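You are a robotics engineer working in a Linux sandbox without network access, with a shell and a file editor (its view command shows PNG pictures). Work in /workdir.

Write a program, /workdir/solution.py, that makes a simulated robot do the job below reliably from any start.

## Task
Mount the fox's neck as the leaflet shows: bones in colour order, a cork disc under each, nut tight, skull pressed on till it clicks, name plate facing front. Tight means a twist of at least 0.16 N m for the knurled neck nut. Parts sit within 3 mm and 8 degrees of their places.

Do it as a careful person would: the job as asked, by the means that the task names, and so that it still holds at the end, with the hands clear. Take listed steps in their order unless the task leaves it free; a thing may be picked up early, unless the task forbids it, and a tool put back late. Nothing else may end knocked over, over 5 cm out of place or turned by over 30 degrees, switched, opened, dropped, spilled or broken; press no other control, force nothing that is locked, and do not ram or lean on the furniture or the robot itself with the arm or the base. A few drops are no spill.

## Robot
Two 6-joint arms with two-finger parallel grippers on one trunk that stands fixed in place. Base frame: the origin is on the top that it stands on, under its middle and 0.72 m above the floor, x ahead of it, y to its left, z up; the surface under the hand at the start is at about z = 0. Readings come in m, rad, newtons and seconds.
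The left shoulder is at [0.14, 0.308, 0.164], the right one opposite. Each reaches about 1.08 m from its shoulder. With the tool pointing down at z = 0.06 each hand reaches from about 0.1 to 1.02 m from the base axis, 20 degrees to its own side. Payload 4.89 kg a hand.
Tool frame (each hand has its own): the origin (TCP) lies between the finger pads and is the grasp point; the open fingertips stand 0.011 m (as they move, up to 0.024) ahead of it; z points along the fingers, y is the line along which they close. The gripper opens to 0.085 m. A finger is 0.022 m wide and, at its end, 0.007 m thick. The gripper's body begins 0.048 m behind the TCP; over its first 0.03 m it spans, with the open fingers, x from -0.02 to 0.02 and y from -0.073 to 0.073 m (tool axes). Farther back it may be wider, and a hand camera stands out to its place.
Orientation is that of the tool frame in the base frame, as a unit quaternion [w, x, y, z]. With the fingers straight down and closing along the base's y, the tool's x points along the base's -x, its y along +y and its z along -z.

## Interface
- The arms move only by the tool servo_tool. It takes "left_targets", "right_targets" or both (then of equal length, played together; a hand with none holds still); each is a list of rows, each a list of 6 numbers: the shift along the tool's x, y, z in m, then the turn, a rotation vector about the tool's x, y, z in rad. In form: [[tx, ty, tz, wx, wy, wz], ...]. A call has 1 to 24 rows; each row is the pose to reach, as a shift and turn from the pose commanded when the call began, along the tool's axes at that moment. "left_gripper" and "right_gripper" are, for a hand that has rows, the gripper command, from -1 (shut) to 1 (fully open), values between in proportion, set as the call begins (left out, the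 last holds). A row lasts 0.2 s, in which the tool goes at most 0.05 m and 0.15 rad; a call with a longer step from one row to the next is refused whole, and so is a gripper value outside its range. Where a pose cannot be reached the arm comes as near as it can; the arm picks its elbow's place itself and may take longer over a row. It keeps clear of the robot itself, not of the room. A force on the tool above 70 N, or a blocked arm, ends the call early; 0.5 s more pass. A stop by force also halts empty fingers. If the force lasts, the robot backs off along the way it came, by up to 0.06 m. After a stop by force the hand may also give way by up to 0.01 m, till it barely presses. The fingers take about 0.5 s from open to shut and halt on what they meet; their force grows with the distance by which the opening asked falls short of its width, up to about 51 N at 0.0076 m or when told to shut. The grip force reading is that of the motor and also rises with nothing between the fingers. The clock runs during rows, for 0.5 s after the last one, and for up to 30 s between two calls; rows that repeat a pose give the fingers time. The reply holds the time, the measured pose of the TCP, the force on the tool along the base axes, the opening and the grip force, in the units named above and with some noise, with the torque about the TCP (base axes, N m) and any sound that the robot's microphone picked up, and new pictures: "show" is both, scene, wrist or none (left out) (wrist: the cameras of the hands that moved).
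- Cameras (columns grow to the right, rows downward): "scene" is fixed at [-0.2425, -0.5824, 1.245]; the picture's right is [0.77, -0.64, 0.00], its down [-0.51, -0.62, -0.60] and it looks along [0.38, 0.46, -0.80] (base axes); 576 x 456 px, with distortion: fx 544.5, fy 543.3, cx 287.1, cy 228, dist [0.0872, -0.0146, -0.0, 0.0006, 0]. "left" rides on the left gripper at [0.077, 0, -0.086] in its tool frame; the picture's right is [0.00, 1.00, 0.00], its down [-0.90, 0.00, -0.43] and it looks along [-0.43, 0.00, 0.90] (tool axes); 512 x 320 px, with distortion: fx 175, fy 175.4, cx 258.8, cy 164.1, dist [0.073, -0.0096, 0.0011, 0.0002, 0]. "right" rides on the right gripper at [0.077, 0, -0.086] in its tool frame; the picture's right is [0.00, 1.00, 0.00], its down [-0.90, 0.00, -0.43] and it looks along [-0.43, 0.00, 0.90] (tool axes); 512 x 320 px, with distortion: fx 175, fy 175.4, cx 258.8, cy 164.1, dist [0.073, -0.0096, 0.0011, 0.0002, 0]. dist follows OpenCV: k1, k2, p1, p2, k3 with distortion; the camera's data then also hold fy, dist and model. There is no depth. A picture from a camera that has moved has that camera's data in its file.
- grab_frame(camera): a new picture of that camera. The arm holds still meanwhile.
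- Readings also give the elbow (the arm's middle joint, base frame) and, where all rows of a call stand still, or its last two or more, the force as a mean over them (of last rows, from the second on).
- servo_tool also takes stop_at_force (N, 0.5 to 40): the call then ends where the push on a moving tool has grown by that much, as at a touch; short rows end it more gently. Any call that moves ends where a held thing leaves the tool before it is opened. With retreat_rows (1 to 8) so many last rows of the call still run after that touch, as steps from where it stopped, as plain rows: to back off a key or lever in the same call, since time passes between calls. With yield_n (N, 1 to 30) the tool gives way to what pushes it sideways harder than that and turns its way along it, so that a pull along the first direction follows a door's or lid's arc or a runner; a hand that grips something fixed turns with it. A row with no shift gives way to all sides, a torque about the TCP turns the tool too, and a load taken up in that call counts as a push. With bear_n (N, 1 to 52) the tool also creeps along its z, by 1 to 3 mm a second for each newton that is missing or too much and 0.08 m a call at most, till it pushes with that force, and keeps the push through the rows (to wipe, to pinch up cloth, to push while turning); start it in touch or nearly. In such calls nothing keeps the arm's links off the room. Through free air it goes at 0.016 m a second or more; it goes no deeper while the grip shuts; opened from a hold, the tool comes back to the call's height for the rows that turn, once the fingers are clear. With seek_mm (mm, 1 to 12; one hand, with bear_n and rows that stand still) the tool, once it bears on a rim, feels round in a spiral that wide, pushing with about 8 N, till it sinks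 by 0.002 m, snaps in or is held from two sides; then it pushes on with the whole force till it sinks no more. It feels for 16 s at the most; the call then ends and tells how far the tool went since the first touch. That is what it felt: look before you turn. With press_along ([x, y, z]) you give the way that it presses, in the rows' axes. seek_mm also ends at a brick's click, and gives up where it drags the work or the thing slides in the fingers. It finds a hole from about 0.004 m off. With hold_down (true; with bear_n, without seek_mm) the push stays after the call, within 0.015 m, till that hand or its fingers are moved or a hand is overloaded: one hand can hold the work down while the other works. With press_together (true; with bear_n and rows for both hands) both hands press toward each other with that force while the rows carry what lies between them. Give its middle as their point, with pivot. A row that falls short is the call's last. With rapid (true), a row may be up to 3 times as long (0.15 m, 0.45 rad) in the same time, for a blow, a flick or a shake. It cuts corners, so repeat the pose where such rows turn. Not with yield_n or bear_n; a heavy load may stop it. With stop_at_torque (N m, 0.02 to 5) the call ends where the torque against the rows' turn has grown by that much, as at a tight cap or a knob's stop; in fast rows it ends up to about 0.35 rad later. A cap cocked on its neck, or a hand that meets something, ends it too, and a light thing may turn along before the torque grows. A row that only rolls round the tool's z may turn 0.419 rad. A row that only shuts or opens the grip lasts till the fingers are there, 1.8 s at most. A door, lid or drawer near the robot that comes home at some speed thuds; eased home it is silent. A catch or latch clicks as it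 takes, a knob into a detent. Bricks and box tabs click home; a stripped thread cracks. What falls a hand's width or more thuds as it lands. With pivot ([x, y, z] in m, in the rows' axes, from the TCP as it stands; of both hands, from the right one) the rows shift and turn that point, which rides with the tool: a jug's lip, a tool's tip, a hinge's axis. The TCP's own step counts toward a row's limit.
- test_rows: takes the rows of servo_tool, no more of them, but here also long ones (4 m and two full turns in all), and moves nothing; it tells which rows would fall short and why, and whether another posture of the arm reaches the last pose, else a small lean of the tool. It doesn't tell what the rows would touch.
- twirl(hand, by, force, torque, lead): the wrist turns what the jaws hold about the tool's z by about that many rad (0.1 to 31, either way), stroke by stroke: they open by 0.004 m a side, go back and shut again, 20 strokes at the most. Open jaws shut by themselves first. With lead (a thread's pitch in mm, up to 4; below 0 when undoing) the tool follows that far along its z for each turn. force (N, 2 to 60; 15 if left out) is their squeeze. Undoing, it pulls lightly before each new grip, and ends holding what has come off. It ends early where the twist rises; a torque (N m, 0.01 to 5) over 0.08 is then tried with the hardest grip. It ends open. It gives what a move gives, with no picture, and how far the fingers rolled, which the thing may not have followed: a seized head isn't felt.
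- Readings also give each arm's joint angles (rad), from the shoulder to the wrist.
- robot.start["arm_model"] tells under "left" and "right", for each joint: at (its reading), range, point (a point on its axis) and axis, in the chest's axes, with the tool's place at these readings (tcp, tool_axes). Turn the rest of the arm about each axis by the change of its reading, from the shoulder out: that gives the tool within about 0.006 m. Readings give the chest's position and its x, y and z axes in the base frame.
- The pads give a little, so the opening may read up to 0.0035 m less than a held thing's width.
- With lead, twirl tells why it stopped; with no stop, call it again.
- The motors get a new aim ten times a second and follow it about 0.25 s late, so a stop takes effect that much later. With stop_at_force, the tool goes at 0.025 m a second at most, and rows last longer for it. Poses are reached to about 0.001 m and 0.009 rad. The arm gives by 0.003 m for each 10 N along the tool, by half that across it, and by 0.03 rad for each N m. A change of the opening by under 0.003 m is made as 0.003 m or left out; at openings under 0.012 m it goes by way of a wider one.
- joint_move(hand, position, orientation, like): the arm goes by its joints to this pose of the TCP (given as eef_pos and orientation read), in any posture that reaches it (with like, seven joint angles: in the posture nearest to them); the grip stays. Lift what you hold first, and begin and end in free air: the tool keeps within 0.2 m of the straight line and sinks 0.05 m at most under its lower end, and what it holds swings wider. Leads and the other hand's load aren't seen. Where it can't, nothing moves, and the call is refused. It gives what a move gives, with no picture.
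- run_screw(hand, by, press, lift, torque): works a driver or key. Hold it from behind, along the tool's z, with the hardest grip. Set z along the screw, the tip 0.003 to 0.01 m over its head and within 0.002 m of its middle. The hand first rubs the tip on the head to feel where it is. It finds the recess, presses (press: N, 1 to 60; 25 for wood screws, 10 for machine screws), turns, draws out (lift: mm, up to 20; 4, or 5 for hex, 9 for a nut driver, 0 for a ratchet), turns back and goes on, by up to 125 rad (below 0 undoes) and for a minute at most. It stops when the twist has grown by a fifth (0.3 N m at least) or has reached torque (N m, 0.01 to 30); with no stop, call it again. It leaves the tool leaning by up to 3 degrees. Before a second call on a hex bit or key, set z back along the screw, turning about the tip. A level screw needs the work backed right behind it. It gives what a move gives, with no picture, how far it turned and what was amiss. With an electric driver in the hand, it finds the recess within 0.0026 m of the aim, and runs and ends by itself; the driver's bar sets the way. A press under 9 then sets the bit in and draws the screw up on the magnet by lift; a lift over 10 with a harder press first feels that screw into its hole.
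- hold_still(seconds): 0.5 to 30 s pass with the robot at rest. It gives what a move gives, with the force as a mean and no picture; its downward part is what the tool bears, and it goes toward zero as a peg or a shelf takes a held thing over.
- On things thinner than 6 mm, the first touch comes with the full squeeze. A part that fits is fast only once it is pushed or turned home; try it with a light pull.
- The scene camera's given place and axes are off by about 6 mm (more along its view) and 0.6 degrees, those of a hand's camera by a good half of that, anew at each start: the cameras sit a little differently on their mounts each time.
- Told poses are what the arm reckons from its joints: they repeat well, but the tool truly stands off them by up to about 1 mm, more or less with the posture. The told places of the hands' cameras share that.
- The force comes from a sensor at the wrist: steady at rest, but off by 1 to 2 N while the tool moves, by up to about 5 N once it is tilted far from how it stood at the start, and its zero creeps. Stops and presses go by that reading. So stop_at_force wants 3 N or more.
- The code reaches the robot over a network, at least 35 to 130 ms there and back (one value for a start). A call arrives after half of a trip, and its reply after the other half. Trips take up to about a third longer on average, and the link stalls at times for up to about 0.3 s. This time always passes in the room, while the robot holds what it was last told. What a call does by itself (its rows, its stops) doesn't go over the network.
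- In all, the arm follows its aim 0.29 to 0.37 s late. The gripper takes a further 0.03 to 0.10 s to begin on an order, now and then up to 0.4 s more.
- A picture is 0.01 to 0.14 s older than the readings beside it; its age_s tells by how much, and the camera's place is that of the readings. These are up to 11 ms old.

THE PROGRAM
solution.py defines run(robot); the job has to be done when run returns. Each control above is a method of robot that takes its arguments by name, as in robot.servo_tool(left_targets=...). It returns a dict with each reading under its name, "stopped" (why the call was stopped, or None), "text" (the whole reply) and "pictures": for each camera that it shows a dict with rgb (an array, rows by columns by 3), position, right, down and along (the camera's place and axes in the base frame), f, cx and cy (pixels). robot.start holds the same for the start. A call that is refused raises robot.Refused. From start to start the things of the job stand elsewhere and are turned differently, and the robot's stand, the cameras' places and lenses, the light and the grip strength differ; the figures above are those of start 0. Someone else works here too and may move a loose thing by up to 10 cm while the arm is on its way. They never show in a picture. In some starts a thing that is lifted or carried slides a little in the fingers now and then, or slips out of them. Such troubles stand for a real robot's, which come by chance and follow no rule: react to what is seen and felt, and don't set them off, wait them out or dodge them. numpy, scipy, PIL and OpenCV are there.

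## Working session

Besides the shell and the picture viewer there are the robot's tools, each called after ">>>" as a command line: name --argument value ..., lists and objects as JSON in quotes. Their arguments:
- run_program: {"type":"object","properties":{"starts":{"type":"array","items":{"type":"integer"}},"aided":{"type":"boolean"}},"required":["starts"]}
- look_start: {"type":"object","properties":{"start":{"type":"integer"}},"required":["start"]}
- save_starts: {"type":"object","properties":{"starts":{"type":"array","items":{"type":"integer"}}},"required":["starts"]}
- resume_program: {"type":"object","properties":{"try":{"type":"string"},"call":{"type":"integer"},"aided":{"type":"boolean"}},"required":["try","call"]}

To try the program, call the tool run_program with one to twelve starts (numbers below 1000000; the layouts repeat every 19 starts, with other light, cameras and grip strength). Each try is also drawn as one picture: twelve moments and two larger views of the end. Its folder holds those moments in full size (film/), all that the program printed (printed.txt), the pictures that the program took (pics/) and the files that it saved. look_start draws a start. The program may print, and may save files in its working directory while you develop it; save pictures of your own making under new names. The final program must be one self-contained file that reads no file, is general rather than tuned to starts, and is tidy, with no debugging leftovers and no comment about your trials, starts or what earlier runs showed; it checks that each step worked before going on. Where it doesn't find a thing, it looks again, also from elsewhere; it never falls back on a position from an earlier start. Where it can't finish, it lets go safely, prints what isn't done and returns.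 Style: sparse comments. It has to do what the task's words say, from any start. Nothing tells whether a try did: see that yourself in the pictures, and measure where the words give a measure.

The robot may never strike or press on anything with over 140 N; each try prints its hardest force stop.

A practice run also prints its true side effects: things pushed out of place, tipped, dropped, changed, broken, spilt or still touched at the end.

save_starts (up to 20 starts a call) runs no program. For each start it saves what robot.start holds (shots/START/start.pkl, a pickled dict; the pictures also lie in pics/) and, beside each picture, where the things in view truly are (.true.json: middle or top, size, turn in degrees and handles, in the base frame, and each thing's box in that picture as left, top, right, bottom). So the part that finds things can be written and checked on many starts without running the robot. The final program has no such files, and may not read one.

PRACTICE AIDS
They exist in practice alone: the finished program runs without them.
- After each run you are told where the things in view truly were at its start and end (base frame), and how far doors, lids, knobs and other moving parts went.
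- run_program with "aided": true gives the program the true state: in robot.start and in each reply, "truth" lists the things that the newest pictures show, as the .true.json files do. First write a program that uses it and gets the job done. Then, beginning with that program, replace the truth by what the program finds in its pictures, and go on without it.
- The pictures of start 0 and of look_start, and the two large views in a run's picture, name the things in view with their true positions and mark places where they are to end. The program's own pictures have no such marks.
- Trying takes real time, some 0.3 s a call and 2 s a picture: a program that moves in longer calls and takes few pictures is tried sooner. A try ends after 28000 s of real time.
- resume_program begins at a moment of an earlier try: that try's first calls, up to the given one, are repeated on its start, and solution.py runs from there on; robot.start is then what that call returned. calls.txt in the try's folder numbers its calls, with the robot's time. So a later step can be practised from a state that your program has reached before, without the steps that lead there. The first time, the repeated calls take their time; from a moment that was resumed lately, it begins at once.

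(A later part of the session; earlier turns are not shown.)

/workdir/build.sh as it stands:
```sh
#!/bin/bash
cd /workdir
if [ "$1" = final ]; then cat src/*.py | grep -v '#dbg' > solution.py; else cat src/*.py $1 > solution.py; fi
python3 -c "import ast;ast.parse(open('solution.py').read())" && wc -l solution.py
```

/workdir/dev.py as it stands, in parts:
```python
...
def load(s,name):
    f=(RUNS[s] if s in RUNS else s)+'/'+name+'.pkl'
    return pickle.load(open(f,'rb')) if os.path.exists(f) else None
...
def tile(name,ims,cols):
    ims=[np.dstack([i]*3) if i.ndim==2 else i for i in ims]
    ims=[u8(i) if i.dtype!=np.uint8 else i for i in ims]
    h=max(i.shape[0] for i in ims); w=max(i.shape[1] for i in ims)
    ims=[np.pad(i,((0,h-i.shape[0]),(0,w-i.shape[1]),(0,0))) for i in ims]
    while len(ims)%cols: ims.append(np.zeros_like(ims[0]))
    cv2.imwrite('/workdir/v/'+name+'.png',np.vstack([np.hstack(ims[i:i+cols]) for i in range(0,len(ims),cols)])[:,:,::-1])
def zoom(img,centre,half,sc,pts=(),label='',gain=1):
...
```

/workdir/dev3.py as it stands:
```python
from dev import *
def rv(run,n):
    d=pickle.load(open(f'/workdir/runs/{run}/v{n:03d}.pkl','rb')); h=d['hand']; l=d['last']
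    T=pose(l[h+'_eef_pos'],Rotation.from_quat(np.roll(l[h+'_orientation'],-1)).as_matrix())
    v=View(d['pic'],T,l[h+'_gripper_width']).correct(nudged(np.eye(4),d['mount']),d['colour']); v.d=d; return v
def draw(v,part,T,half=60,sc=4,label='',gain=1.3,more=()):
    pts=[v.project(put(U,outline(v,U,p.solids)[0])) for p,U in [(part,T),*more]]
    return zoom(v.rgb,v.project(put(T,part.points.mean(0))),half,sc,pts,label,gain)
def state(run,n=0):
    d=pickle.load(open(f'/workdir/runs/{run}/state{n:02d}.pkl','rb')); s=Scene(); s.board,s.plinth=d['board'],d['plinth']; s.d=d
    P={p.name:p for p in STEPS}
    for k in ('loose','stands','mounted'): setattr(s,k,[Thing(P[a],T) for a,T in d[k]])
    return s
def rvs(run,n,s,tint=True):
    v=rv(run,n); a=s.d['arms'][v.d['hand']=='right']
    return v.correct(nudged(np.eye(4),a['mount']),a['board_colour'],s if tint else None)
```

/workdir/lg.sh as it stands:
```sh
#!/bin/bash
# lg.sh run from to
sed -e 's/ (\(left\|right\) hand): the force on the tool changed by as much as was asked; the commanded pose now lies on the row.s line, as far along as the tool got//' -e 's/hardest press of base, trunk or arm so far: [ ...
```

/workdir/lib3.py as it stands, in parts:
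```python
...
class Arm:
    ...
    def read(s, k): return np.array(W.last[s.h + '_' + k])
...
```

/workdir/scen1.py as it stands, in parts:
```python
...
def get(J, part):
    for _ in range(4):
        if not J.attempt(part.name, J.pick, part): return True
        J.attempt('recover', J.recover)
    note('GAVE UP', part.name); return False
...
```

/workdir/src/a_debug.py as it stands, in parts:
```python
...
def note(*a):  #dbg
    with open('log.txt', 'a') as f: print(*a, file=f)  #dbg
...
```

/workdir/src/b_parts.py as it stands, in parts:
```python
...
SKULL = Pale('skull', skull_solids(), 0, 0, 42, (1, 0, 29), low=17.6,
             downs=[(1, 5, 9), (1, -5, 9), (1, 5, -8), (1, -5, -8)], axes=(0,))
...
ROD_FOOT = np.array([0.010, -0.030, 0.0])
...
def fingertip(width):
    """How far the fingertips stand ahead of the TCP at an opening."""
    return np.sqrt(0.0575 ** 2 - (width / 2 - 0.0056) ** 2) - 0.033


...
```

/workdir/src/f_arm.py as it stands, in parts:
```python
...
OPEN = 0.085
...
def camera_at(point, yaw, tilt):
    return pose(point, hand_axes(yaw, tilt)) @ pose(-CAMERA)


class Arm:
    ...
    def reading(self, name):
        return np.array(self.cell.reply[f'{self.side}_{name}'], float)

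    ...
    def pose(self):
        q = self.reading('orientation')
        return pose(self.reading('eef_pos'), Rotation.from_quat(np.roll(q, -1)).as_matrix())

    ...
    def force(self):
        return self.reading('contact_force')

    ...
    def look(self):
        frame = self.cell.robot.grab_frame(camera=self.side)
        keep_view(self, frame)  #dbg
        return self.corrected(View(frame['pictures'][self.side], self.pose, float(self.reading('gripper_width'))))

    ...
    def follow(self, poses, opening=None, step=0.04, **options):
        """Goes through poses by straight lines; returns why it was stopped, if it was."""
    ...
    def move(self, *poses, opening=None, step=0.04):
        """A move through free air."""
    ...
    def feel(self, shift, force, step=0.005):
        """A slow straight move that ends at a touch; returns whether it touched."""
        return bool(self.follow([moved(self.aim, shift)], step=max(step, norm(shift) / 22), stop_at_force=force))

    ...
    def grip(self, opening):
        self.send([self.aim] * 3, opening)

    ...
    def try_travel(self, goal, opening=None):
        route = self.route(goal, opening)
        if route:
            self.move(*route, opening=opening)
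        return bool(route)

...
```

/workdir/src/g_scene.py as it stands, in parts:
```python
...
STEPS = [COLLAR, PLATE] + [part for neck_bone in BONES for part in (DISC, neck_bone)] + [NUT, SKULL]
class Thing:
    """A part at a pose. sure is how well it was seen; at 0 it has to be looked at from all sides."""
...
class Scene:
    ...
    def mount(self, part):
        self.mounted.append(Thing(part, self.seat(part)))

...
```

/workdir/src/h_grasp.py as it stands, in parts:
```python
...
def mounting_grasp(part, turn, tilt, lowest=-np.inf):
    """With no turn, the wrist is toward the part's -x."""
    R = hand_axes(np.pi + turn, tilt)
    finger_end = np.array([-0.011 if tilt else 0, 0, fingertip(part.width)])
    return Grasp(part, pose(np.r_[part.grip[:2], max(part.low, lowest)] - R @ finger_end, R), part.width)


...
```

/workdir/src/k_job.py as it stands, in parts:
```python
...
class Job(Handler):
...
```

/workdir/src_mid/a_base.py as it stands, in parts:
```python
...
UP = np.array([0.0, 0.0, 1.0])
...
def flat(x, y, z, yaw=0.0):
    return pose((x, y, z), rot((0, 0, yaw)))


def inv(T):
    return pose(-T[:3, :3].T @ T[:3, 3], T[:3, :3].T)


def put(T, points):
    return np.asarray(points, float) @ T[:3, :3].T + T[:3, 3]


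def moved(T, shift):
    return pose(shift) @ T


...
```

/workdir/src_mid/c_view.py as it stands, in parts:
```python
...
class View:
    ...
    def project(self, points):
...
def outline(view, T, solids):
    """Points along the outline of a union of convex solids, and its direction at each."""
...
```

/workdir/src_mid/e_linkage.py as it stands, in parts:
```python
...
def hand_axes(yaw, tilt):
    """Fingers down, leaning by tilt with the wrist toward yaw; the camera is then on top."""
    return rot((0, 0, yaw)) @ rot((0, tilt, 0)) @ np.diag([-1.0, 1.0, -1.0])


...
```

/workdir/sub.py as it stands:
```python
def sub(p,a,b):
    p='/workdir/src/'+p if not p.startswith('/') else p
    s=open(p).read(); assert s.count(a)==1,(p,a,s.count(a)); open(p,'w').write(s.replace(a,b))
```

```bash
cd /workdir && ls runs/017_start4 | grep -v '^v0' | head; ls runs/017_start4/film | head -20; cat runs/017_start4/printed.txt | head -20; python3 - <<'E' | head -40
from dev3 import *
for run,ns in (('017_start4',range(12,19)),('017_start6',range(20,40))):
    for n in ns:
        try: d=pickle.load(open(f'runs/{run}/v{n:03d}.pkl','rb'))
        except: continue
        t=d['truth']
        if t:
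            s=[x for x in (t if isinstance(t,list) else t.get('things',[])) if 'skull' in str(x.get('name'))]
            print(run,n,str(s)[:400])
E
```

```text
calls.txt
film
film.png
log.txt
pics
printed.txt
solution.py
state00.pkl
v100.pkl
v101.pkl
00_0s.png
01_54s.png
02_91s.png
03_115s.png
04_198s.png
05_267s.png
06_466s.png
07_627s.png
08_892s.png
09_1118s.png
10_1471s.png
11_1551s.png
skull: the skull did not click
skull: the skull is not in its place
skull: the skull was not found
skull: the skull was not found
skull: the left arm did not get where it should
skull: the left arm did not get where it should
skull: the skull was not found
drop: it slipped out of the fingers
drop: it slipped out of the fingers
drop: it slipped out of the fingers
017_start4 12 []
017_start4 13 []
017_start4 14 []
017_start4 15 []
017_start4 16 []
017_start4 17 []
017_start4 18 []
017_start6 20 []
017_start6 21 []
017_start6 22 []
017_start6 23 []
017_start6 24 []
017_start6 25 []
017_start6 26 []
017_start6 27 []
017_start6 28 []
017_start6 29 []
017_start6 30 []
017_start6 31 []
017_start6 32 []
017_start6 33 []
017_start6 34 []
017_start6 35 []
017_start6 36 []
017_start6 37 []
017_start6 38 []
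017_start6 39 []
```

```bash
cd /workdir && for n in 6 8 14 15; do echo "=== 016 $n"; ./lg.sh 016_start$n 19 99 170 | awk '/in hand skull/{f=1} f' | grep -v '^   view\|settle' | sed -n '3,14p'; done; grep -n " 101.5\| 103.0" runs/017_start4/calls.txt | cut -c1-250; sed -n '1,3p' runs/017_start4/calls.txt | cut -c1-250; awk 'NR>40 && NR<75' runs/017_start4/calls.txt | cut -c1-110
```

```text
=== 016 6
1094.2 l 2 P [300.1  79.4 248.4] e [ 0.5 -0.4  0.3] F [-0.2 -0.2 -0.7] w 42.1
1095.4 l 2 P [300.1  79.4 248.4] e [ 0.9 -0.7  0.5] F [-0.3 -0.2 -0.6] w 42.1
1096.6 l 2 P [298.6  79.8 247.7] e [ 0.2 -0.8 -0. ] F [ 0.   0.1 -0.5] w 42.1
1099.8 l 15 P [299.2  80.  233.6] e [ 0.8 -0.5  5.9] F [0.  1.  0.4] w 42.1 4 stopped in row 13
1101.0 l 2 P [299.4  79.9 233.5] e [ 0.9 -0.6  2.9] F [-0.7  1.4  7.4] w 42.1
1102.2 l 2 P [299.3  79.6 233.4] e [ 0.7 -0.9  5.8] F [ 0.6  2.3 12. ] w 42.1
1103.4 l 2 P [299.9  80.1 232.9] e [ 1.1 -0.5  8.3] F [ 0.1  3.6 19.4] w 42.1
1104.5 l 2 P [299.9  80.5 232.6] e [ 1.2 -0.2 11. ] F [-1.   5.5 27. ] w 42.1
1105.7 l 2 P [301.3  81.6 229.8] e [ 2.4  0.8 11.2] F [ 1.   7.2 26.5] w 42.1
1106.9 l 2 P [301.7  81.7 227.9] e [ 2.6  0.8 12.3] F [ 2.2  7.9 28.9] w 41.6
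1108.1 l 2 P [298.8  79.  221.1] e [ 0.2 -1.7  8.5] F [-4.5 -4.  19.4] w 39.7
1109.3 l 2 P [298.7  78.5 219.6] e [ 0.1 -2.2 10. ] F [-5.  -3.7 24.4] w 39.2
=== 016 8
1086.8 l 2 P [299.8  78.9 247.4] e [-0.1 -0.7 -0.8] F [ 0.4 -0.1 -0.5] w 42.0
1088.0 l 2 P [299.4  80.4 248.3] e [-0.   0.1 -0.2] F [-0.4 -0.1 -0.9] w 42.0
1089.2 l 2 P [299.5  79.2 248.9] e [-0.2 -0.3 -0. ] F [ 0.1 -0.4 -0.7] w 42.0
1091.6 l 15 P [299.4  79.1 240.8] e [-0.3 -0.4 11.9] F [ 0.3 -0.3  0.3] w 42.0 4 stopped in row 9
1099.0 l 3 P [298.8  82.2 231.7] e [-0.7  2.4 -9.1] F [-0.3 -0.6  2.4] w 40.9 8 3.0 the left tool went since the first touch: [-0.0002, 0.0028, -0.0088] stopped in row 3 
1100.3 l 15 P [298.9  82.2 231.7] e [ 0.1  0.  20. ] F [-0.2 -0.9  0.9] w 40.9 4 stopped in row 3
1101.5 l 2 P [299.   82.2 231.6] e [ 0.1 -0.1  2.9] F [-1.  -0.2  7.3] w 40.9
1102.7 l 2 P [299.3  82.3 230.2] e [0.4 0.  4.5] F [-1.7  0.6 11.7] w 40.9
1103.9 l 2 P [299.3  82.3 230. ] e [0.3 0.1 7.3] F [-3.2  1.9 17.4] w 40.9
1105.1 l 2 P [299.1  82.2 229.8] e [ 0.1  0.  10.1] F [-4.9  2.3 25. ] w 40.9
1106.3 l 2 P [298.2  81.3 227.6] e [-0.6 -1.  10.9] F [-7.  -0.8 27.6] w 40.3
1107.5 l 2 P [298.3  80.9 225.6] e [-0.7 -1.4 11.9] F [-7.1 -0.5 29. ] w 40.3
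=== 016 14
1106.5 l 2 P [299.8  80.  247.9] e [-0.3  0.5 -0.1] F [ 0.4  0.1 -0.7] w 42.0
1107.6 l 2 P [300.1  78.4 247.7] e [ 0.1 -0.3 -0.3] F [-0.3  0.4 -0.9] w 42.0
1108.7 l 2 P [299.7  80.  248.6] e [-0.4  0.1  0.6] F [ 0.2 -0.2 -0.9] w 42.0
1111.8 l 15 P [300.1  79.5 233.4] e [-0.  -0.4  5.4] F [-0.3  0.3  0.8] w 42.0 4 stopped in row 13
1112.9 l 2 P [300.5  79.4 233.2] e [ 0.2 -0.5  2.8] F [-0.6  0.5  7.1] w 42.0
1114.0 l 2 P [300.4  79.4 233. ] e [-0.  -0.5  5.6] F [ 0.   0.9 11.5] w 42.0
1115.2 l 2 P [300.5  80.3 231.8] e [0.2 0.2 7.4] F [ 0.3  3.9 18.2] w 42.0 heard: snap
1117.1 l 3 T [300.3  80.4 272.1] e [0.1 0.  7.5] F [0.5 0.3 0.3] w 68.4
1118.6 l 4 T [300.5  80.7 324.8] e [ 0.  -0.3  0.2] F [ 0.2  0.3 -0.2] w 68.4
1122.6 l 16 T [340.2 126.9 342.6] e [ 0.3 -0.2 -0.1] F [ 1.7 -0.4  0.5] w 85.2
1125.9 l 13 T [375.8 143.  137.2] e [ 0.6 -0.4 -0.4] F [ 2.4 -1.4  1.5] w 85.2
1129.6 l 14 T [270.5 489.5 300.8] e [ 0.5 -0.5  0.8] F [ 2.3 -0.6  1.4] w 85.2
=== 016 15
1110.7 l 2 P [299.3  78.6 247.7] e [-0.4 -0.4 -0.2] F [-0.7 -0.2 -0.6] w 42.1 head pan, tilt: [0.019, 1.096]
1111.8 l 2 P [300.1  78.7 248.1] e [-0.  -1.  -0.3] F [-0.3 -0.2 -1.3] w 42.1 head pan, tilt: [0.019, 1.096]
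1113.0 l 2 P [300.   79.6 248. ] e [ 0.2 -0.2 -0.5] F [-0.5  0.2 -1.4] w 42.1 head pan, tilt: [0.019, 1.096]
1115.2 l 15 P [299.8  79.5 240.9] e [ 0.  -0.3 12.4] F [-0.3 -0.3 -1.7] w 42.1 4 head pan, tilt: [0.019, 1.096] stopped in row 8
1122.1 l 3 P [300.6  80.4 233.1] e [ 0.7  1.  -7.9] F [-1.  -0.3  1.8] w 42.1 8 3.0 the left tool went since the first touch: [0.0006, 0.0016, 0.0002] head pan, tilt: [0.
1123.3 l 15 P [300.7  80.3 233.2] e [ 0.1 -0.1 20.1] F [-0.7  0.   0.8] w 42.1 4 head pan, tilt: [0.019, 1.096] stopped in row 3
1124.5 l 2 P [300.9  80.1 232.8] e [ 0.2 -0.3  2.6] F [-1.1  0.   6. ] w 42.1 head pan, tilt: [0.019, 1.096]
1125.6 l 2 P [301.2  79.9 232.7] e [ 0.5 -0.5  5.5] F [-2.4  0.7 12.6] w 42.1 head pan, tilt: [0.019, 1.096]
1126.8 l 2 P [301.2  79.9 232.5] e [ 0.5 -0.3  8.3] F [-3.2  0.  19.6] w 42.1 head pan, tilt: [0.019, 1.096]
1127.9 l 2 P [300.6  80.1 231.5] e [-0.1 -0.4 10.3] F [-5.9  2.3 25.7] w 42.1 head pan, tilt: [0.019, 1.096] heard: snap
1130.3 l 3 T [300.5  81.9 271.4] e [-0.2 -0.5 10.3] F [-0.4  0.6  0. ] w 68.4 head pan, tilt: [0.019, 1.096]
1131.9 l 4 T [300.6  84.2 321. ] e [-0.4  0.4 -0.1] F [-0.6 -0.5 -0.3] w 68.4 head pan, tilt: [0.019, 1.096]
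44:44 101.5 s servo_tool
45:45 103.0 s servo_tool
1 1.3 s servo_tool
2 2.6 s servo_tool
3 4.9 s servo_tool
41 96.4 s servo_tool
42 97.5 s servo_tool
43 98.6 s servo_tool
44 101.5 s servo_tool
45 103.0 s servo_tool
46 104.5 s servo_tool
47 104.7 s grab_frame
48 106.7 s servo_tool
49 108.8 s servo_tool
50 111.5 s servo_tool
51 112.6 s servo_tool
52 113.7 s servo_tool
53 114.8 s servo_tool
54 115.9 s servo_tool
55 117.0 s servo_tool
56 118.2 s servo_tool
57 119.3 s servo_tool
58 120.4 s servo_tool
59 122.1 s servo_tool
60 125.2 s servo_tool
61 125.4 s grab_frame
62 129.6 s servo_tool
63 131.3 s servo_tool
64 131.4 s grab_frame
65 135.6 s servo_tool
66 137.3 s servo_tool
67 137.5 s grab_frame
68 149.0 s servo_tool
69 150.9 s servo_tool
70 151.1 s grab_frame
71 153.4 s servo_tool
72 153.5 s grab_frame
73 157.5 s servo_tool
74 161.3 s servo_tool
```

```bash
cd /workdir && cat runs/015_start1/calls.txt | wc -l; tail -25 runs/015_start1/solution.py | cut -c1-220; ls shots | tr '\n' ' '; grep -n " 204.3 " runs/017_start6/calls.txt; python3 -c "
import pickle
d=pickle.load(open('shots/6/start.pkl','rb')); print(d.keys())"; ls runs/017_start6/state*
```

```text
414
            if arm.part:
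                arm.move(moved(arm.aim, UP * 0.03))
                self.put_down(arm, arm, TILT if arm.part in BONES + [COLLAR, DISC] else 0)

    def run(self):
        self.prepare()
        for number, part in enumerate(STEPS):
            for attempt in range(4):
                try:
                    note('STEP', number, part.name)  #dbg
                    self.mount(part)
                    break
                except Trouble as trouble:
                    print(f'{part.name}: {trouble}')
                    note('TROUBLE', trouble)  #dbg
                    self.recover()
            else:
                print('Not done:', ', '.join(p.name for p in STEPS[number:]))
                break
        for arm in self.arms:
            self.park(arm)


def run(robot):
    Job(robot).run()
0 1 10 11 12 13 14 15 16 17 18 2 3 4 5 6 7 8 9 88:88 204.3 s servo_tool
dict_keys(['stopped', 'text', 'time_s', 'left_eef_pos', 'left_orientation', 'left_contact_force', 'left_wrist_torque', 'left_gripper_width', 'left_grip_force', 'left_joint angles', 'left_elbow', 'right_eef_pos', 'right_orientation', 'right_contact_force', 'right_wrist_torque', 'right_gripper_width', 'right_grip_force', 'right_joint angles', 'right_elbow', 'chest position', 'chest axes', 'pictures', 'arm_model'])
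runs/017_start6/state00.pkl
```

```bash
cd /workdir && cat > scen_lib.py <<'E'


class Proxy:
    def __init__(self, robot, n):
        self.robot = robot
        self.start = dict(pickle.load(open(f'/workdir/shots/{n}/start.pkl', 'rb')), **{k: v for k, v in robot.start.items() if k != 'arm_model'})
    def __getattr__(self, k): return getattr(self.robot, k)
def restore(robot, n, path):
    J = Job(Proxy(robot, n)); d = pickle.load(open('/workdir/runs/' + path, 'rb')); s = J.scene
    s.board, s.plinth = d['board'], d['plinth']; P = {p.name: p for p in STEPS}
    for k in ('loose', 'stands', 'mounted'): setattr(s, k, [Thing(P[a], T) for a, T in d[k]])
    for a, x in zip(J.arms, d['arms']): a.mount, a.board_colour, a.plinth = x['mount'], x['board_colour'], x['plinth']
    return J
def side_view(J):
    for x, y, z, yaw, tilt in itertools.product((0.15, 0.19), (0.03, 0), (0.245, 0.27), (0, -0.3, -0.6), (1.1, 1.0, 1.3)):
        if J.right.try_travel(J.scene.plinth @ flat(*ROD_FOOT) @ camera_at((x, y, z), yaw, tilt), OPEN):
            note('side', x, y, z, yaw, tilt); return True
def tq(arm): note('      torque', arm.reading('wrist_torque') * 1e3, 'grip', arm.reading('grip_force'))
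E
cat > scen2.py <<'E'
def run(robot):
    J = restore(robot, 6, '017_start6/state00.pkl'); L, R = J.arms; s = J.scene
    s.loose = [t for t in s.loose if t.part is not SKULL]
    seat = L.plinth @ s.seat(SKULL)
    L.opening = 0.035; L.grasp = mounting_grasp(SKULL, 0, 0); L.in_hand = inv(L.pose) @ moved(seat, UP * 0.0022)
    s.mount(SKULL)
    side_view(J); R.look()
    rest = L.pose
    L.grip(0); tq(L)
    while L.force[2] < 22 and not J.clicked: L.follow([moved(L.aim, -UP * 0.002)]); tq(L)
    R.look()
    L.follow([rest]); L.grip(0.05); R.look()
    w = 0.034
    tool = seat @ pose((0.006, 0, 0.041)) @ pose(UP * fingertip(w), hand_axes(np.pi, 0))
    L.move(moved(L.aim, UP * 0.035)); L.move(moved(tool, UP * 0.008), opening=w); L.grip(w); R.look()
    L.feel(-UP * 0.02, 4, 0.0015); tq(L)
    L.follow([moved(L.aim, -UP * 0.002)]); tq(L); R.look()
    back = -seat[:3, 0]
    for i in range(3): L.follow([moved(L.aim, back * 0.001)]); tq(L)
    R.look()
    z0 = L.pose[2, 3]
    while L.force[2] < 55 and not J.clicked and L.pose[2, 3] > z0 - 0.008: L.follow([moved(L.aim, -UP * 0.0015)]); tq(L)
    R.look()
    L.move(moved(L.pose, UP * 0.03)); R.look(); L.look()
E
./build.sh "scen_lib.py scen2.py"
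```

```text
1899 solution.py
```

>>> resume_program --try "017_start6" --call 88

```text
start 6: the program ran to its end; ended at 243 s after 34 calls; force stops 0; side effects: none; picture: runs/018_start6/film.png
truly, at the start (base frame, m): slate plinth middle [0.29, 0.11, 0.126], turned -90.0 degrees; wooden collar middle [0.415, 0.084, 0.018], turned 4.0 degrees; cork disc middle [0.22, 0.275, 0.02], turned -90.0 degrees; purple neck bone middle [0.367, -0.401, 0.018], turned -90.0 degrees; cork disc middle [0.22, 0.335, 0.02], turned -90.0 degrees; blue neck bone middle [0.31, -0.293, 0.018], turned -93.0 degrees; cork disc middle [0.22, 0.395, 0.02], turned -90.0 degrees; teal neck bone middle [0.443, -0.305, 0.018], turned -90.0 degrees; cork disc middle [0.28, 0.275, 0.02], turned -90.0 degrees; green neck bone middle [0.215, -0.303, 0.018], turned -90.0 degrees; cork disc middle [0.28, 0.335, 0.02], turned -90.0 degrees; yellow neck bone middle [0.367, -0.302, 0.018], turned -90.0 degrees; cork disc middle [0.28, 0.395, 0.02], turned -90.0 degrees; orange neck bone middle [0.215, -0.389, 0.018], turned -90.0 degrees; cork disc middle [0.34, 0.275, 0.02], turned -90.0 degrees; red neck bone middle [0.215, -0.206, 0.018], turned -90.0 degrees
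truly, at the end (base frame, m): slate plinth middle [0.29, 0.11, 0.126], turned -90.0 degrees; wooden collar middle [0.394, 0.037, 0.018], turned -4.0 degrees; cork disc middle [0.22, 0.275, 0.02], turned -90.0 degrees; purple neck bone middle [0.367, -0.401, 0.018], turned -90.0 degrees; cork disc middle [0.22, 0.335, 0.02], turned -90.0 degrees; blue neck bone middle [0.31, -0.293, 0.018], turned -93.0 degrees; cork disc middle [0.22, 0.395, 0.02], turned -90.0 degrees; teal neck bone middle [0.443, -0.305, 0.018], turned -90.0 degrees; cork disc middle [0.28, 0.275, 0.02], turned -90.0 degrees; green neck bone middle [0.215, -0.303, 0.018], turned -90.0 degrees; cork disc middle [0.28, 0.335, 0.02], turned -90.0 degrees; yellow neck bone middle [0.367, -0.302, 0.018], turned -90.0 degrees; cork disc middle [0.28, 0.395, 0.02], turned -90.0 degrees; orange neck bone middle [0.215, -0.389, 0.018], turned -90.0 degrees; cork disc middle [0.34, 0.275, 0.02], turned -90.0 degrees; red neck bone middle [0.215, -0.206, 0.018], turned -90.0 degrees
```

```bash
cd /workdir; cut -c1-190 runs/018_start6/log.txt | grep -v view | paste - - 2>/dev/null | head -0; cut -c1-170 runs/018_start6/log.txt | awk '/torque/{printf "%s\n",$0;next}{printf "\n%s",$0}' | grep -v '^$' | cut -c1-200 | head -60; ls runs/018_start6
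```

```text
 208.6 r 17 T [419.8 118.6 166.7] e [ 0.2 -0.3 -1. ] F [-0.8 -1.4 -1.2] w 85.3
side 0.15 0.03 0.245 -0.3 1.0
   view v001
 210.1 l 3 T [300.2  80.3 273.4] e [ 0.  -0.1 -0.1] F [0.2 1.1 0. ] w 42.1      torque [-180.   40.   20.] grip 48.6
 211.3 l 2 T [300.2  80.3 273.3] e [ 0.  -0.1  1.8] F [0.2 1.1 2.8] w 42.1      torque [-140.   70.   30.] grip 47.9
 212.5 l 2 T [300.3  80.3 273.3] e [ 0.1 -0.1  3.8] F [-0.7  2.1  7.8] w 42.1      torque [-130.   80.   20.] grip 47.9
 213.7 l 2 T [300.3  80.3 273.2] e [ 0.1 -0.1  5.7] F [-1.4  2.7 12.7] w 42.1      torque [-70. 130.  20.] grip 48.4
 214.8 l 2 T [300.4  80.4 273.1] e [0.2 0.  7.6] F [-2.3  3.6 17.6] w 42.1      torque [-30. 140.  20.] grip 48.1
 216.0 l 2 T [300.5  80.5 273. ] e [0.3 0.1 9.5] F [-3.2  4.1 22.6] w 42.1      torque [ 40. 170.  20.] grip 48.2
   view v002
 217.4 l 2 T [300.4  80.7 273.4] e [0.2 0.3 0. ] F [-0.2  1.1  0.9] w 42.1
 218.9 l 3 T [300.4  80.7 273.4] e [0.2 0.3 0. ] F [0.3 0.9 0.2] w 50.5
   view v003
 220.3 l 2 T [300.2  80.7 308.3] e [ 0.   0.3 -0.1] F [0.8 0.6 0.1] w 50.5
 221.5 l 2 T [299.3  85.2 303.6] e [-0.2 -0.5  0.1] F [0.2 0.6 0.4] w 34.3
 222.9 l 3 T [299.3  85.2 303.5] e [-0.2 -0.3 -0. ] F [0.2 0.5 0.5] w 34.3
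   view v004
 226.3 l 15 T [299.8  85.1 289.3] e [ 0.3 -0.4  5.8] F [ 0.3 -0.4  0.5] w 34.8 4 stopped in row 13 (left hand): the force on the tool changed by as much as was asked; the      torque [-40.  40.  10.] 
 227.4 l 2 T [299.8  85.  289. ] e [ 0.3 -0.5  1.7] F [-0.3 -0.1  4.2] w 35.1      torque [10. 40. 10.] grip 1.8
   view v005
 228.8 l 2 T [299.8  85.  288.9] e [0.3 0.5 1.6] F [-0.1  0.   4.1] w 35.1      torque [10. 70. 10.] grip 1.9
 230.0 l 2 T [299.4  83.8 288.5] e [-0.1  0.3  1.2] F [1.5 0.3 2.7] w 34.8      torque [30.  0. 10.] grip 1.4
 231.2 l 2 T [299.6  82.9 288.1] e [0.1 0.4 0.8] F [0.1 0.4 2.6] w 34.8      torque [20. 60. 10.] grip 1.1
   view v006
 232.7 l 2 T [299.6  82.8 287.6] e [0.1 0.3 1.8] F [0.  0.  5.1] w 35.1      torque [ 0. 80. 10.] grip 2.0
 233.8 l 2 T [299.5  82.6 287.1] e [0.  0.1 2.8] F [-0.3  0.   7.3] w 35.6      torque [ 50. 100.  10.] grip 3.2
 235.7 l 2 T [299.5  82.3 286.6] e [ 0.  -0.2  3.8] F [-0.7  0.4 10. ] w 35.6      torque [50. 80. 20.] grip 17.9
 236.9 l 2 T [299.7  82.3 286.4] e [ 0.2 -0.2  5.1] F [-1.3  1.1 13.6] w 35.6      torque [140.  90.  20.] grip 17.7
 238.1 l 2 T [299.7  82.3 286.4] e [ 0.2 -0.2  6.6] F [-1.7  1.3 15.7] w 35.6      torque [160.  80.  30.] grip 18.0
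 239.2 l 2 T [299.8  82.3 286.3] e [ 0.3 -0.2  8. ] F [-2.4  1.5 20.7] w 35.6      torque [250.  70.  60.] grip 17.2
 241.1 l 2 T [300.   82.9 276.3] e [ 0.5  0.4 -0.5] F [0.  0.7 0.5] w 33.5 stopped in row 2 (left hand): the held thing left the tool; the commanded pose is now the measu      torque [-100.    0.    0
   view v007
 242.5 l 2 T [299.8  82.8 305.9] e [-0.2 -0.1 -0.4] F [-0.1 -0.1  0.4] w 33.5
   view v008
   view v009
calls.txt
film
film.png
log.txt
pics
printed.txt
solution.py
v001.pkl
v002.pkl
v003.pkl
v004.pkl
v005.pkl
v006.pkl
v007.pkl
v008.pkl
v009.pkl
```

```bash
cd /workdir && python3 - <<'E'
from dev3 import *
s=state('017_start6'); seat=s.d['arms'][1]['plinth']@s.seat(SKULL)
ims=[]
for n in range(1,9):
    v=rv('018_start6',n); c=v.project(put(seat,(0.03,0,0.022)))
    T=moved(seat,UP*0.002)
    ims.append(zoom(v.rgb,c,(90,50),4,[v.project(put(T,outline(v,T,SKULL.solids)[0]))[::3]] if n in (1,3,7,8) else [],str(n),1.0))
tile('a',ims,2)
E
```

```text
(no output)
```

View /workdir/v/a.png

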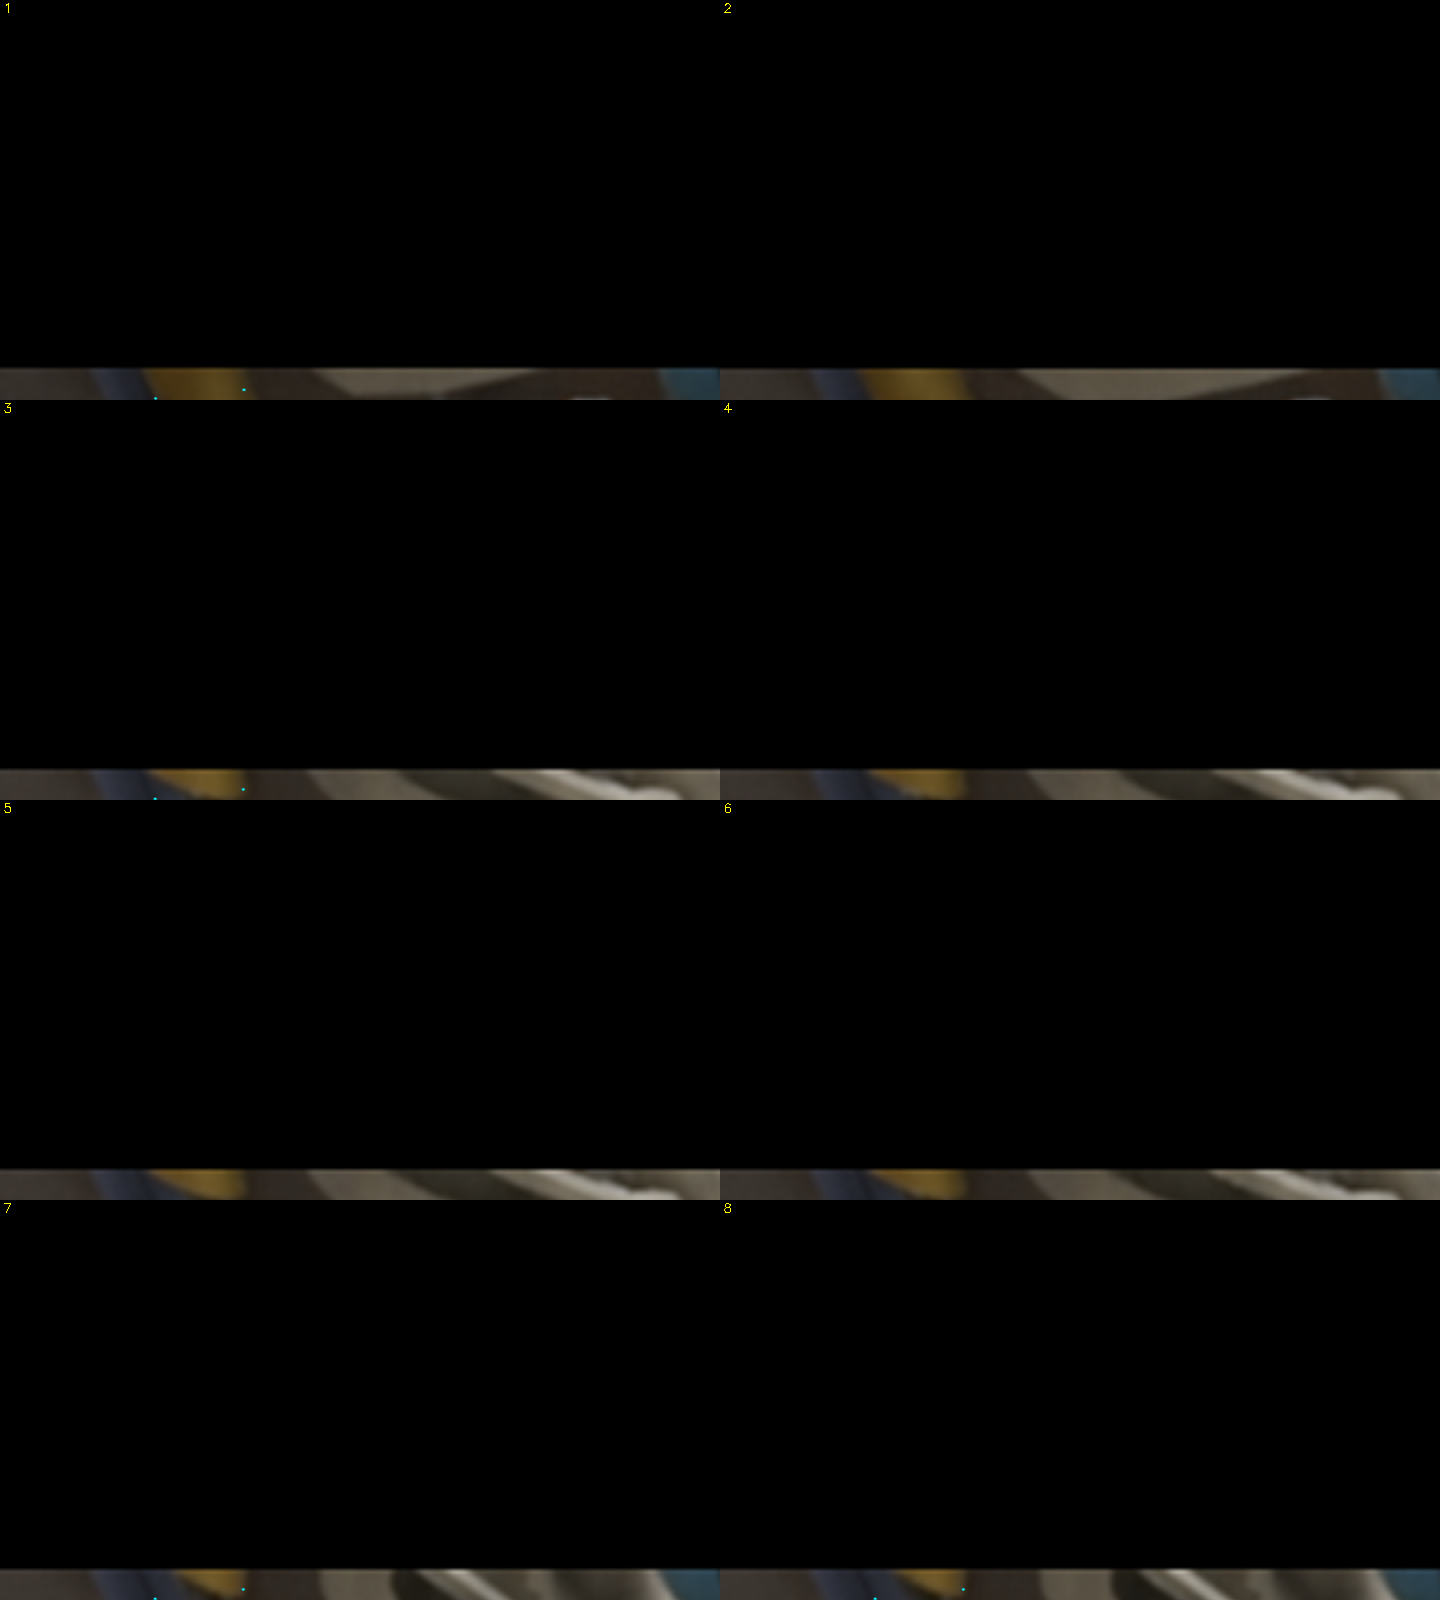

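```bash
cd /workdir && python3 - <<'E'
from dev3 import *
ims=[]
for n in (1,3,5,6,7,8):
    v=rv('018_start6',n)
    ims.append(zoom(v.rgb,(300,28),(130,30),3,[],str(n),1.3))
tile('a',ims,2)
E
```

```text
(no output)
```

View /workdir/v/a.png

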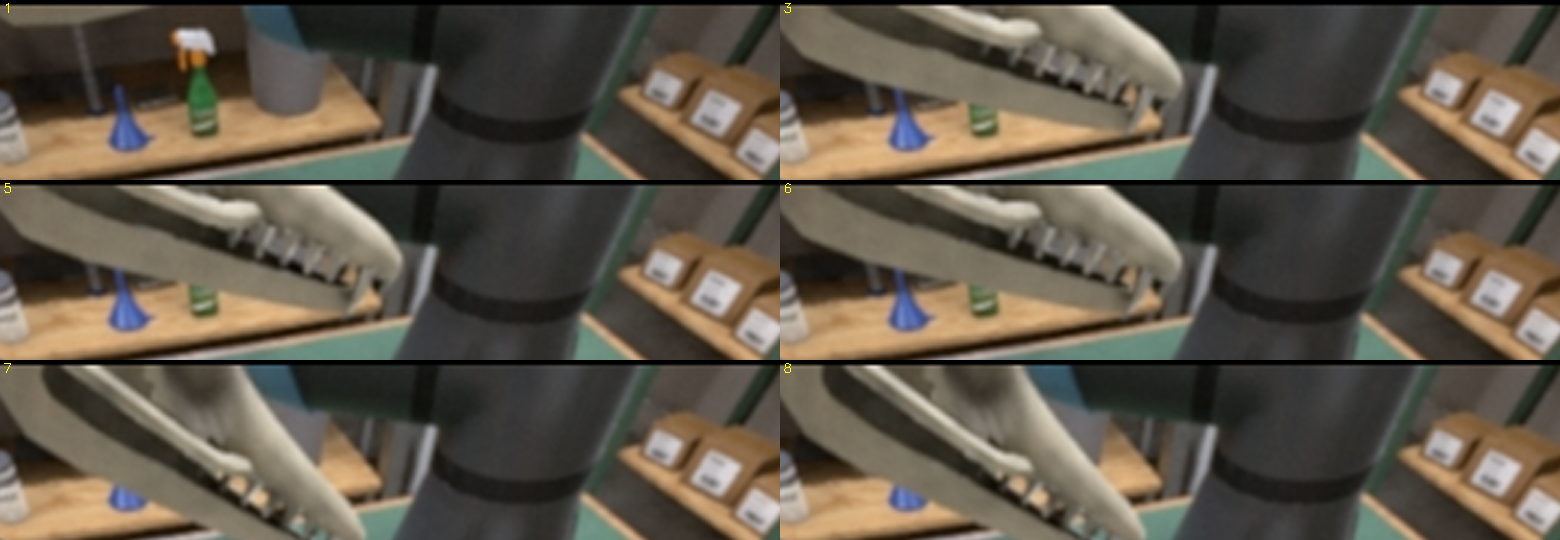

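```bash
cd /workdir && python3 - <<'E'
from sub import sub
sub('scen_lib.py',"itertools.product((0.15, 0.19), (0.03, 0), (0.245, 0.27), (0, -0.3, -0.6), (1.1, 1.0, 1.3))","[(x, 0.03, z, yaw, t) for t, z in ((1.5, 0.27), (1.35, 0.29), (1.2, 0.32), (1.0, 0.36)) for x in (0.15, 0.13, 0.18) for yaw in (0, -0.3, -0.6)]")
E
cat > scen2.py <<'E'
def run(robot):
    J = restore(robot, 6, '017_start6/state00.pkl'); L, R = J.arms; s = J.scene
    s.loose = [t for t in s.loose if t.part is not SKULL]
    seat = L.plinth @ s.seat(SKULL)
    L.opening = 0.035; L.grasp = mounting_grasp(SKULL, 0, 0); L.in_hand = inv(L.pose) @ moved(seat, UP * 0.0022)
    s.mount(SKULL)
    side_view(J); R.look()
    rest = L.pose
    L.grip(0); tq(L); F0 = L.force; ahead = seat[:3, 0]
    while L.force[2] < 50 and not J.clicked and L.pose[2, 3] > rest[2, 3] - 0.006:
        F = L.force - F0
        back = np.clip((0.35 * (F[2] + 4) - F @ ahead) * 0.00015, -0.0005, 0.001)
        L.follow([moved(L.aim, -UP * 0.0015 - ahead * back)]); tq(L)
        if L.force[2] > 22: R.look()
    L.follow([rest]); R.look(); L.grip(0.06); R.look()
    L.move(moved(L.pose, UP * 0.06)); L.look()
E
./build.sh "scen_lib.py scen2.py"
cat > l2.sh <<'E'
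#!/bin/bash
cut -c1-150 runs/$1/log.txt | sed -e 's/ (left hand).*//' | awk '/torque|view/{printf " %s",$0;next}{printf "\n%s",$0}' | sed -e 's/  */ /g' | cut -c1-200
E
chmod +x l2.sh
```

```text
1891 solution.pyTraceback (most recent call last):
  File "<stdin>", line 2, in <module>
  File "/workdir/sub.py", line 3, in sub
    s=open(p).read(); assert s.count(a)==1,(p,a,s.count(a)); open(p,'w').write(s.replace(a,b))
      ~~~~^^^
FileNotFoundError: [Errno 2] No such file or directory: '/workdir/src/scen_lib.py'
```

>>> resume_program --try "017_start6" --call 88

```text
start 6: the program ran to its end; ended at 229 s after 24 calls; force stops 0; side effects: none; picture: runs/019_start6/film.png
truly, at the start (base frame, m): slate plinth middle [0.29, 0.11, 0.126], turned -90.0 degrees; wooden collar middle [0.415, 0.084, 0.018], turned 4.0 degrees; cork disc middle [0.22, 0.275, 0.02], turned -90.0 degrees; purple neck bone middle [0.367, -0.401, 0.018], turned -90.0 degrees; cork disc middle [0.22, 0.335, 0.02], turned -90.0 degrees; blue neck bone middle [0.31, -0.293, 0.018], turned -93.0 degrees; cork disc middle [0.22, 0.395, 0.02], turned -90.0 degrees; teal neck bone middle [0.443, -0.305, 0.018], turned -90.0 degrees; cork disc middle [0.28, 0.275, 0.02], turned -90.0 degrees; green neck bone middle [0.215, -0.303, 0.018], turned -90.0 degrees; cork disc middle [0.28, 0.335, 0.02], turned -90.0 degrees; yellow neck bone middle [0.367, -0.302, 0.018], turned -90.0 degrees; cork disc middle [0.28, 0.395, 0.02], turned -90.0 degrees; orange neck bone middle [0.215, -0.389, 0.018], turned -90.0 degrees; cork disc middle [0.34, 0.275, 0.02], turned -90.0 degrees; red neck bone middle [0.215, -0.206, 0.018], turned -90.0 degrees
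truly, at the end (base frame, m): slate plinth middle [0.289, 0.109, 0.126], turned -91.0 degrees; wooden collar middle [0.394, 0.037, 0.018], turned -4.0 degrees; cork disc middle [0.22, 0.275, 0.02], turned -90.0 degrees; purple neck bone middle [0.367, -0.401, 0.018], turned -90.0 degrees; cork disc middle [0.22, 0.335, 0.02], turned -90.0 degrees; blue neck bone middle [0.31, -0.293, 0.018], turned -93.0 degrees; cork disc middle [0.22, 0.395, 0.02], turned -90.0 degrees; teal neck bone middle [0.443, -0.305, 0.018], turned -90.0 degrees; cork disc middle [0.28, 0.275, 0.02], turned -90.0 degrees; green neck bone middle [0.215, -0.303, 0.018], turned -90.0 degrees; cork disc middle [0.28, 0.335, 0.02], turned -90.0 degrees; yellow neck bone middle [0.367, -0.302, 0.018], turned -90.0 degrees; cork disc middle [0.28, 0.395, 0.02], turned -90.0 degrees; orange neck bone middle [0.215, -0.389, 0.018], turned -90.0 degrees; cork disc middle [0.34, 0.275, 0.02], turned -90.0 degrees; red neck bone middle [0.215, -0.206, 0.018], turned -90.0 degrees
```

```bash
cd /workdir; ./l2.sh 019_start6; echo; python3 - <<'E'
s=open('scen_lib.py').read()
s=s.replace("itertools.product((0.15, 0.19), (0.03, 0), (0.245, 0.27), (0, -0.3, -0.6), (1.1, 1.0, 1.3))","[(x, 0.03, z, yaw, t) for t, z in ((1.5, 0.27), (1.35, 0.29), (1.2, 0.32), (1.0, 0.36)) for x in (0.15, 0.13, 0.18) for yaw in (0, -0.3, -0.6)]")
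open('scen_lib.py','w').write(s)
from dev3 import *
import glob
ims=[]
for n in range(1,len(glob.glob('runs/019_start6/v*.pkl'))):
    v=rv('019_start6',n)
    ims.append(zoom(v.rgb,(290,28),(120,30),2,[],str(n),1.3))
tile('a',ims,3)
E
```

```text
 208.6 r 17 T [419.2 118.8 167.3] e [-0.4 -0.1 -0.4] F [-1.3 -1.6 -0.8] w 85.3
side 0.15 0.03 0.245 -0.3 1.0 view v001
 210.1 l 3 T [300.2 80.3 273.4] e [ 0. -0.1 -0.1] F [ 0.1 1. -0.2] w 42.1 torque [-160. 30. 20.] grip 48.6
 211.3 l 2 T [300.2 80.3 273.3] e [0. 0.1 1.3] F [-0.1 1. 2.8] w 42.1 torque [-120. 30. 20.] grip 47.9
 212.5 l 2 T [300.3 80.3 273.3] e [0.1 0.5 2.8] F [-0.3 1.7 5.4] w 42.1 torque [-150. 70. 20.] grip 47.9
 213.7 l 2 T [300.3 80. 273.2] e [0.1 0.6 4.2] F [-1.9 5.2 10.9] w 42.1 torque [-50. 130. 20.] grip 47.7
 214.8 l 2 T [300.4 79.9 273.2] e [0.2 0.6 5.7] F [-2.5 6.2 13.5] w 42.1 torque [-50. 130. 20.] grip 48.2
 216.0 l 2 T [300.4 79.9 273.1] e [0.2 0.8 7.1] F [-3.3 6.8 18.5] w 42.1 torque [ 20. 150. 20.] grip 48.4
 217.2 l 2 T [300.4 79.9 273.1] e [0.2 1.1 8.6] F [-3.7 7.1 21.1] w 42.1 torque [ 60. 150. 20.] grip 47.4
 218.4 l 2 T [300.2 79.6 273.1] e [ 0. 1.2 10.1] F [-2.7 10.7 26.1] w 42.1 torque [230. 140. 10.] grip 48.5 view v002
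 219.7 l 2 T [300.4 79.6 272.8] e [ 0.2 1.4 11.3] F [-2.4 10.8 28.4] w 42.1 torque [290. 170. 10.] grip 48.2 view v003
 221.1 l 2 T [301.2 79.7 271.9] e [ 1. 1.7 11.9] F [-1.4 9.3 28.4] w 42.1 torque [270. 40. 0.] grip 48.1 view v004
 222.5 l 2 T [302.8 79.2 270.1] e [ 2.6 1.7 11.6] F [ 4.4 9.7 27.9] w 41.6 torque [ 300. -230. -10.] grip 46.9 view v005
 223.8 l 2 T [302.4 78.2 263.4] e [2.2 1. 6.4] F [ 3.1 5.1 16.2] w 41.3 heard: snap torque [ 100. -260. 0.] grip 46.0
 225.0 l 2 T [300.4 80.3 269. ] e [ 0.2 -0.1 -4.4] F [ 3.4 -1.2 -11.4] w 41.3 view v006
 227.7 l 3 T [300.3 78.6 268.9] e [ 0.1 -1.8 -4.5] F [0.3 0.8 0.2] w 59.7 view v007
 229.3 l 3 T [300.1 79.3 328.9] e [-0.2 0.7 0. ] F [-0.1 0.3 -0.6] w 59.7 view v008
```

View /workdir/v/a.png

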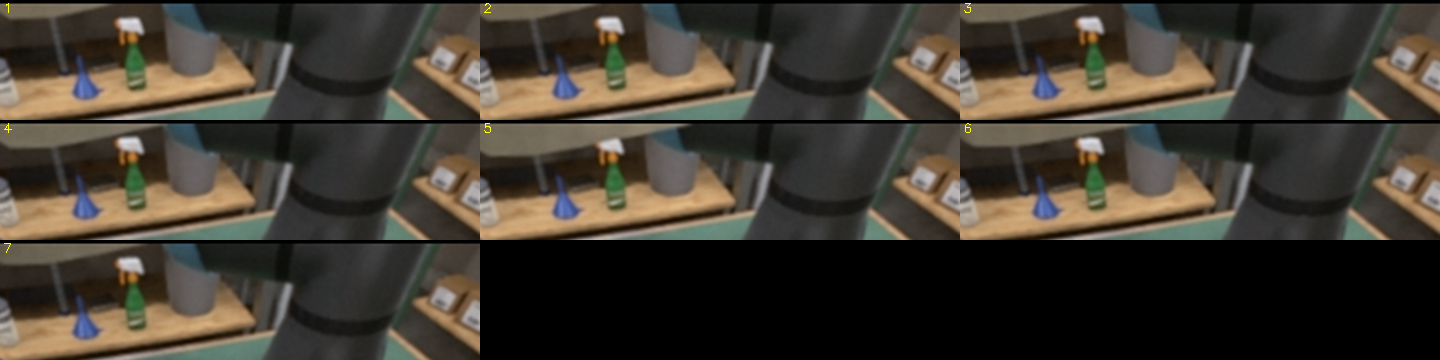

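```bash
cd /workdir && tail -3 runs/019_start6/calls.txt && cat > scen2.py <<'E'
def run(robot):
    J = restore(robot, 6, '017_start6/state00.pkl'); L, R = J.arms; s = J.scene
    s.loose = [t for t in s.loose if t.part is not SKULL]
    seat = L.plinth @ s.seat(SKULL); seat[:3, 3] += (-0.0003, -0.0005, 0)
    L.opening = 0.06; s.mount(SKULL)
    for x, low in ((0.008, 0.037), (0.008, 0.035), (0.008, 0.033), (0.008, 0.031), (0.008, 0.027)):
        tool = seat @ pose((x, 0, low + fingertip(0.042)), hand_axes(np.pi, 0))
        note('LOW', x, low)
        L.move(moved(tool, UP * 0.02), tool, opening=0.055); L.grip(0); L.grip(0); rest = L.pose
        while L.force[2] < 48 and L.pose[2, 3] > rest[2, 3] - 0.006:
            if L.follow([moved(L.aim, -UP * 0.003)]): break
        L.move(moved(L.pose, UP * 0.001)); L.grip(0.055); L.move(moved(tool, UP * 0.02))
    note('ARCH')
    tool = seat @ pose((0.03, 0, 0.04 + fingertip(0.06)), hand_axes(np.pi, 0))
    L.move(moved(tool, UP * 0.02), tool, opening=0.06); L.feel(-UP * 0.03, 4, 0.002)
    L.move(moved(tool, UP * 0.03))
E
./build.sh "scen_lib.py scen2.py"
```

```text
110 227.8 s grab_frame
111 229.3 s servo_tool
112 229.4 s grab_frame
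1891 solution.py
```

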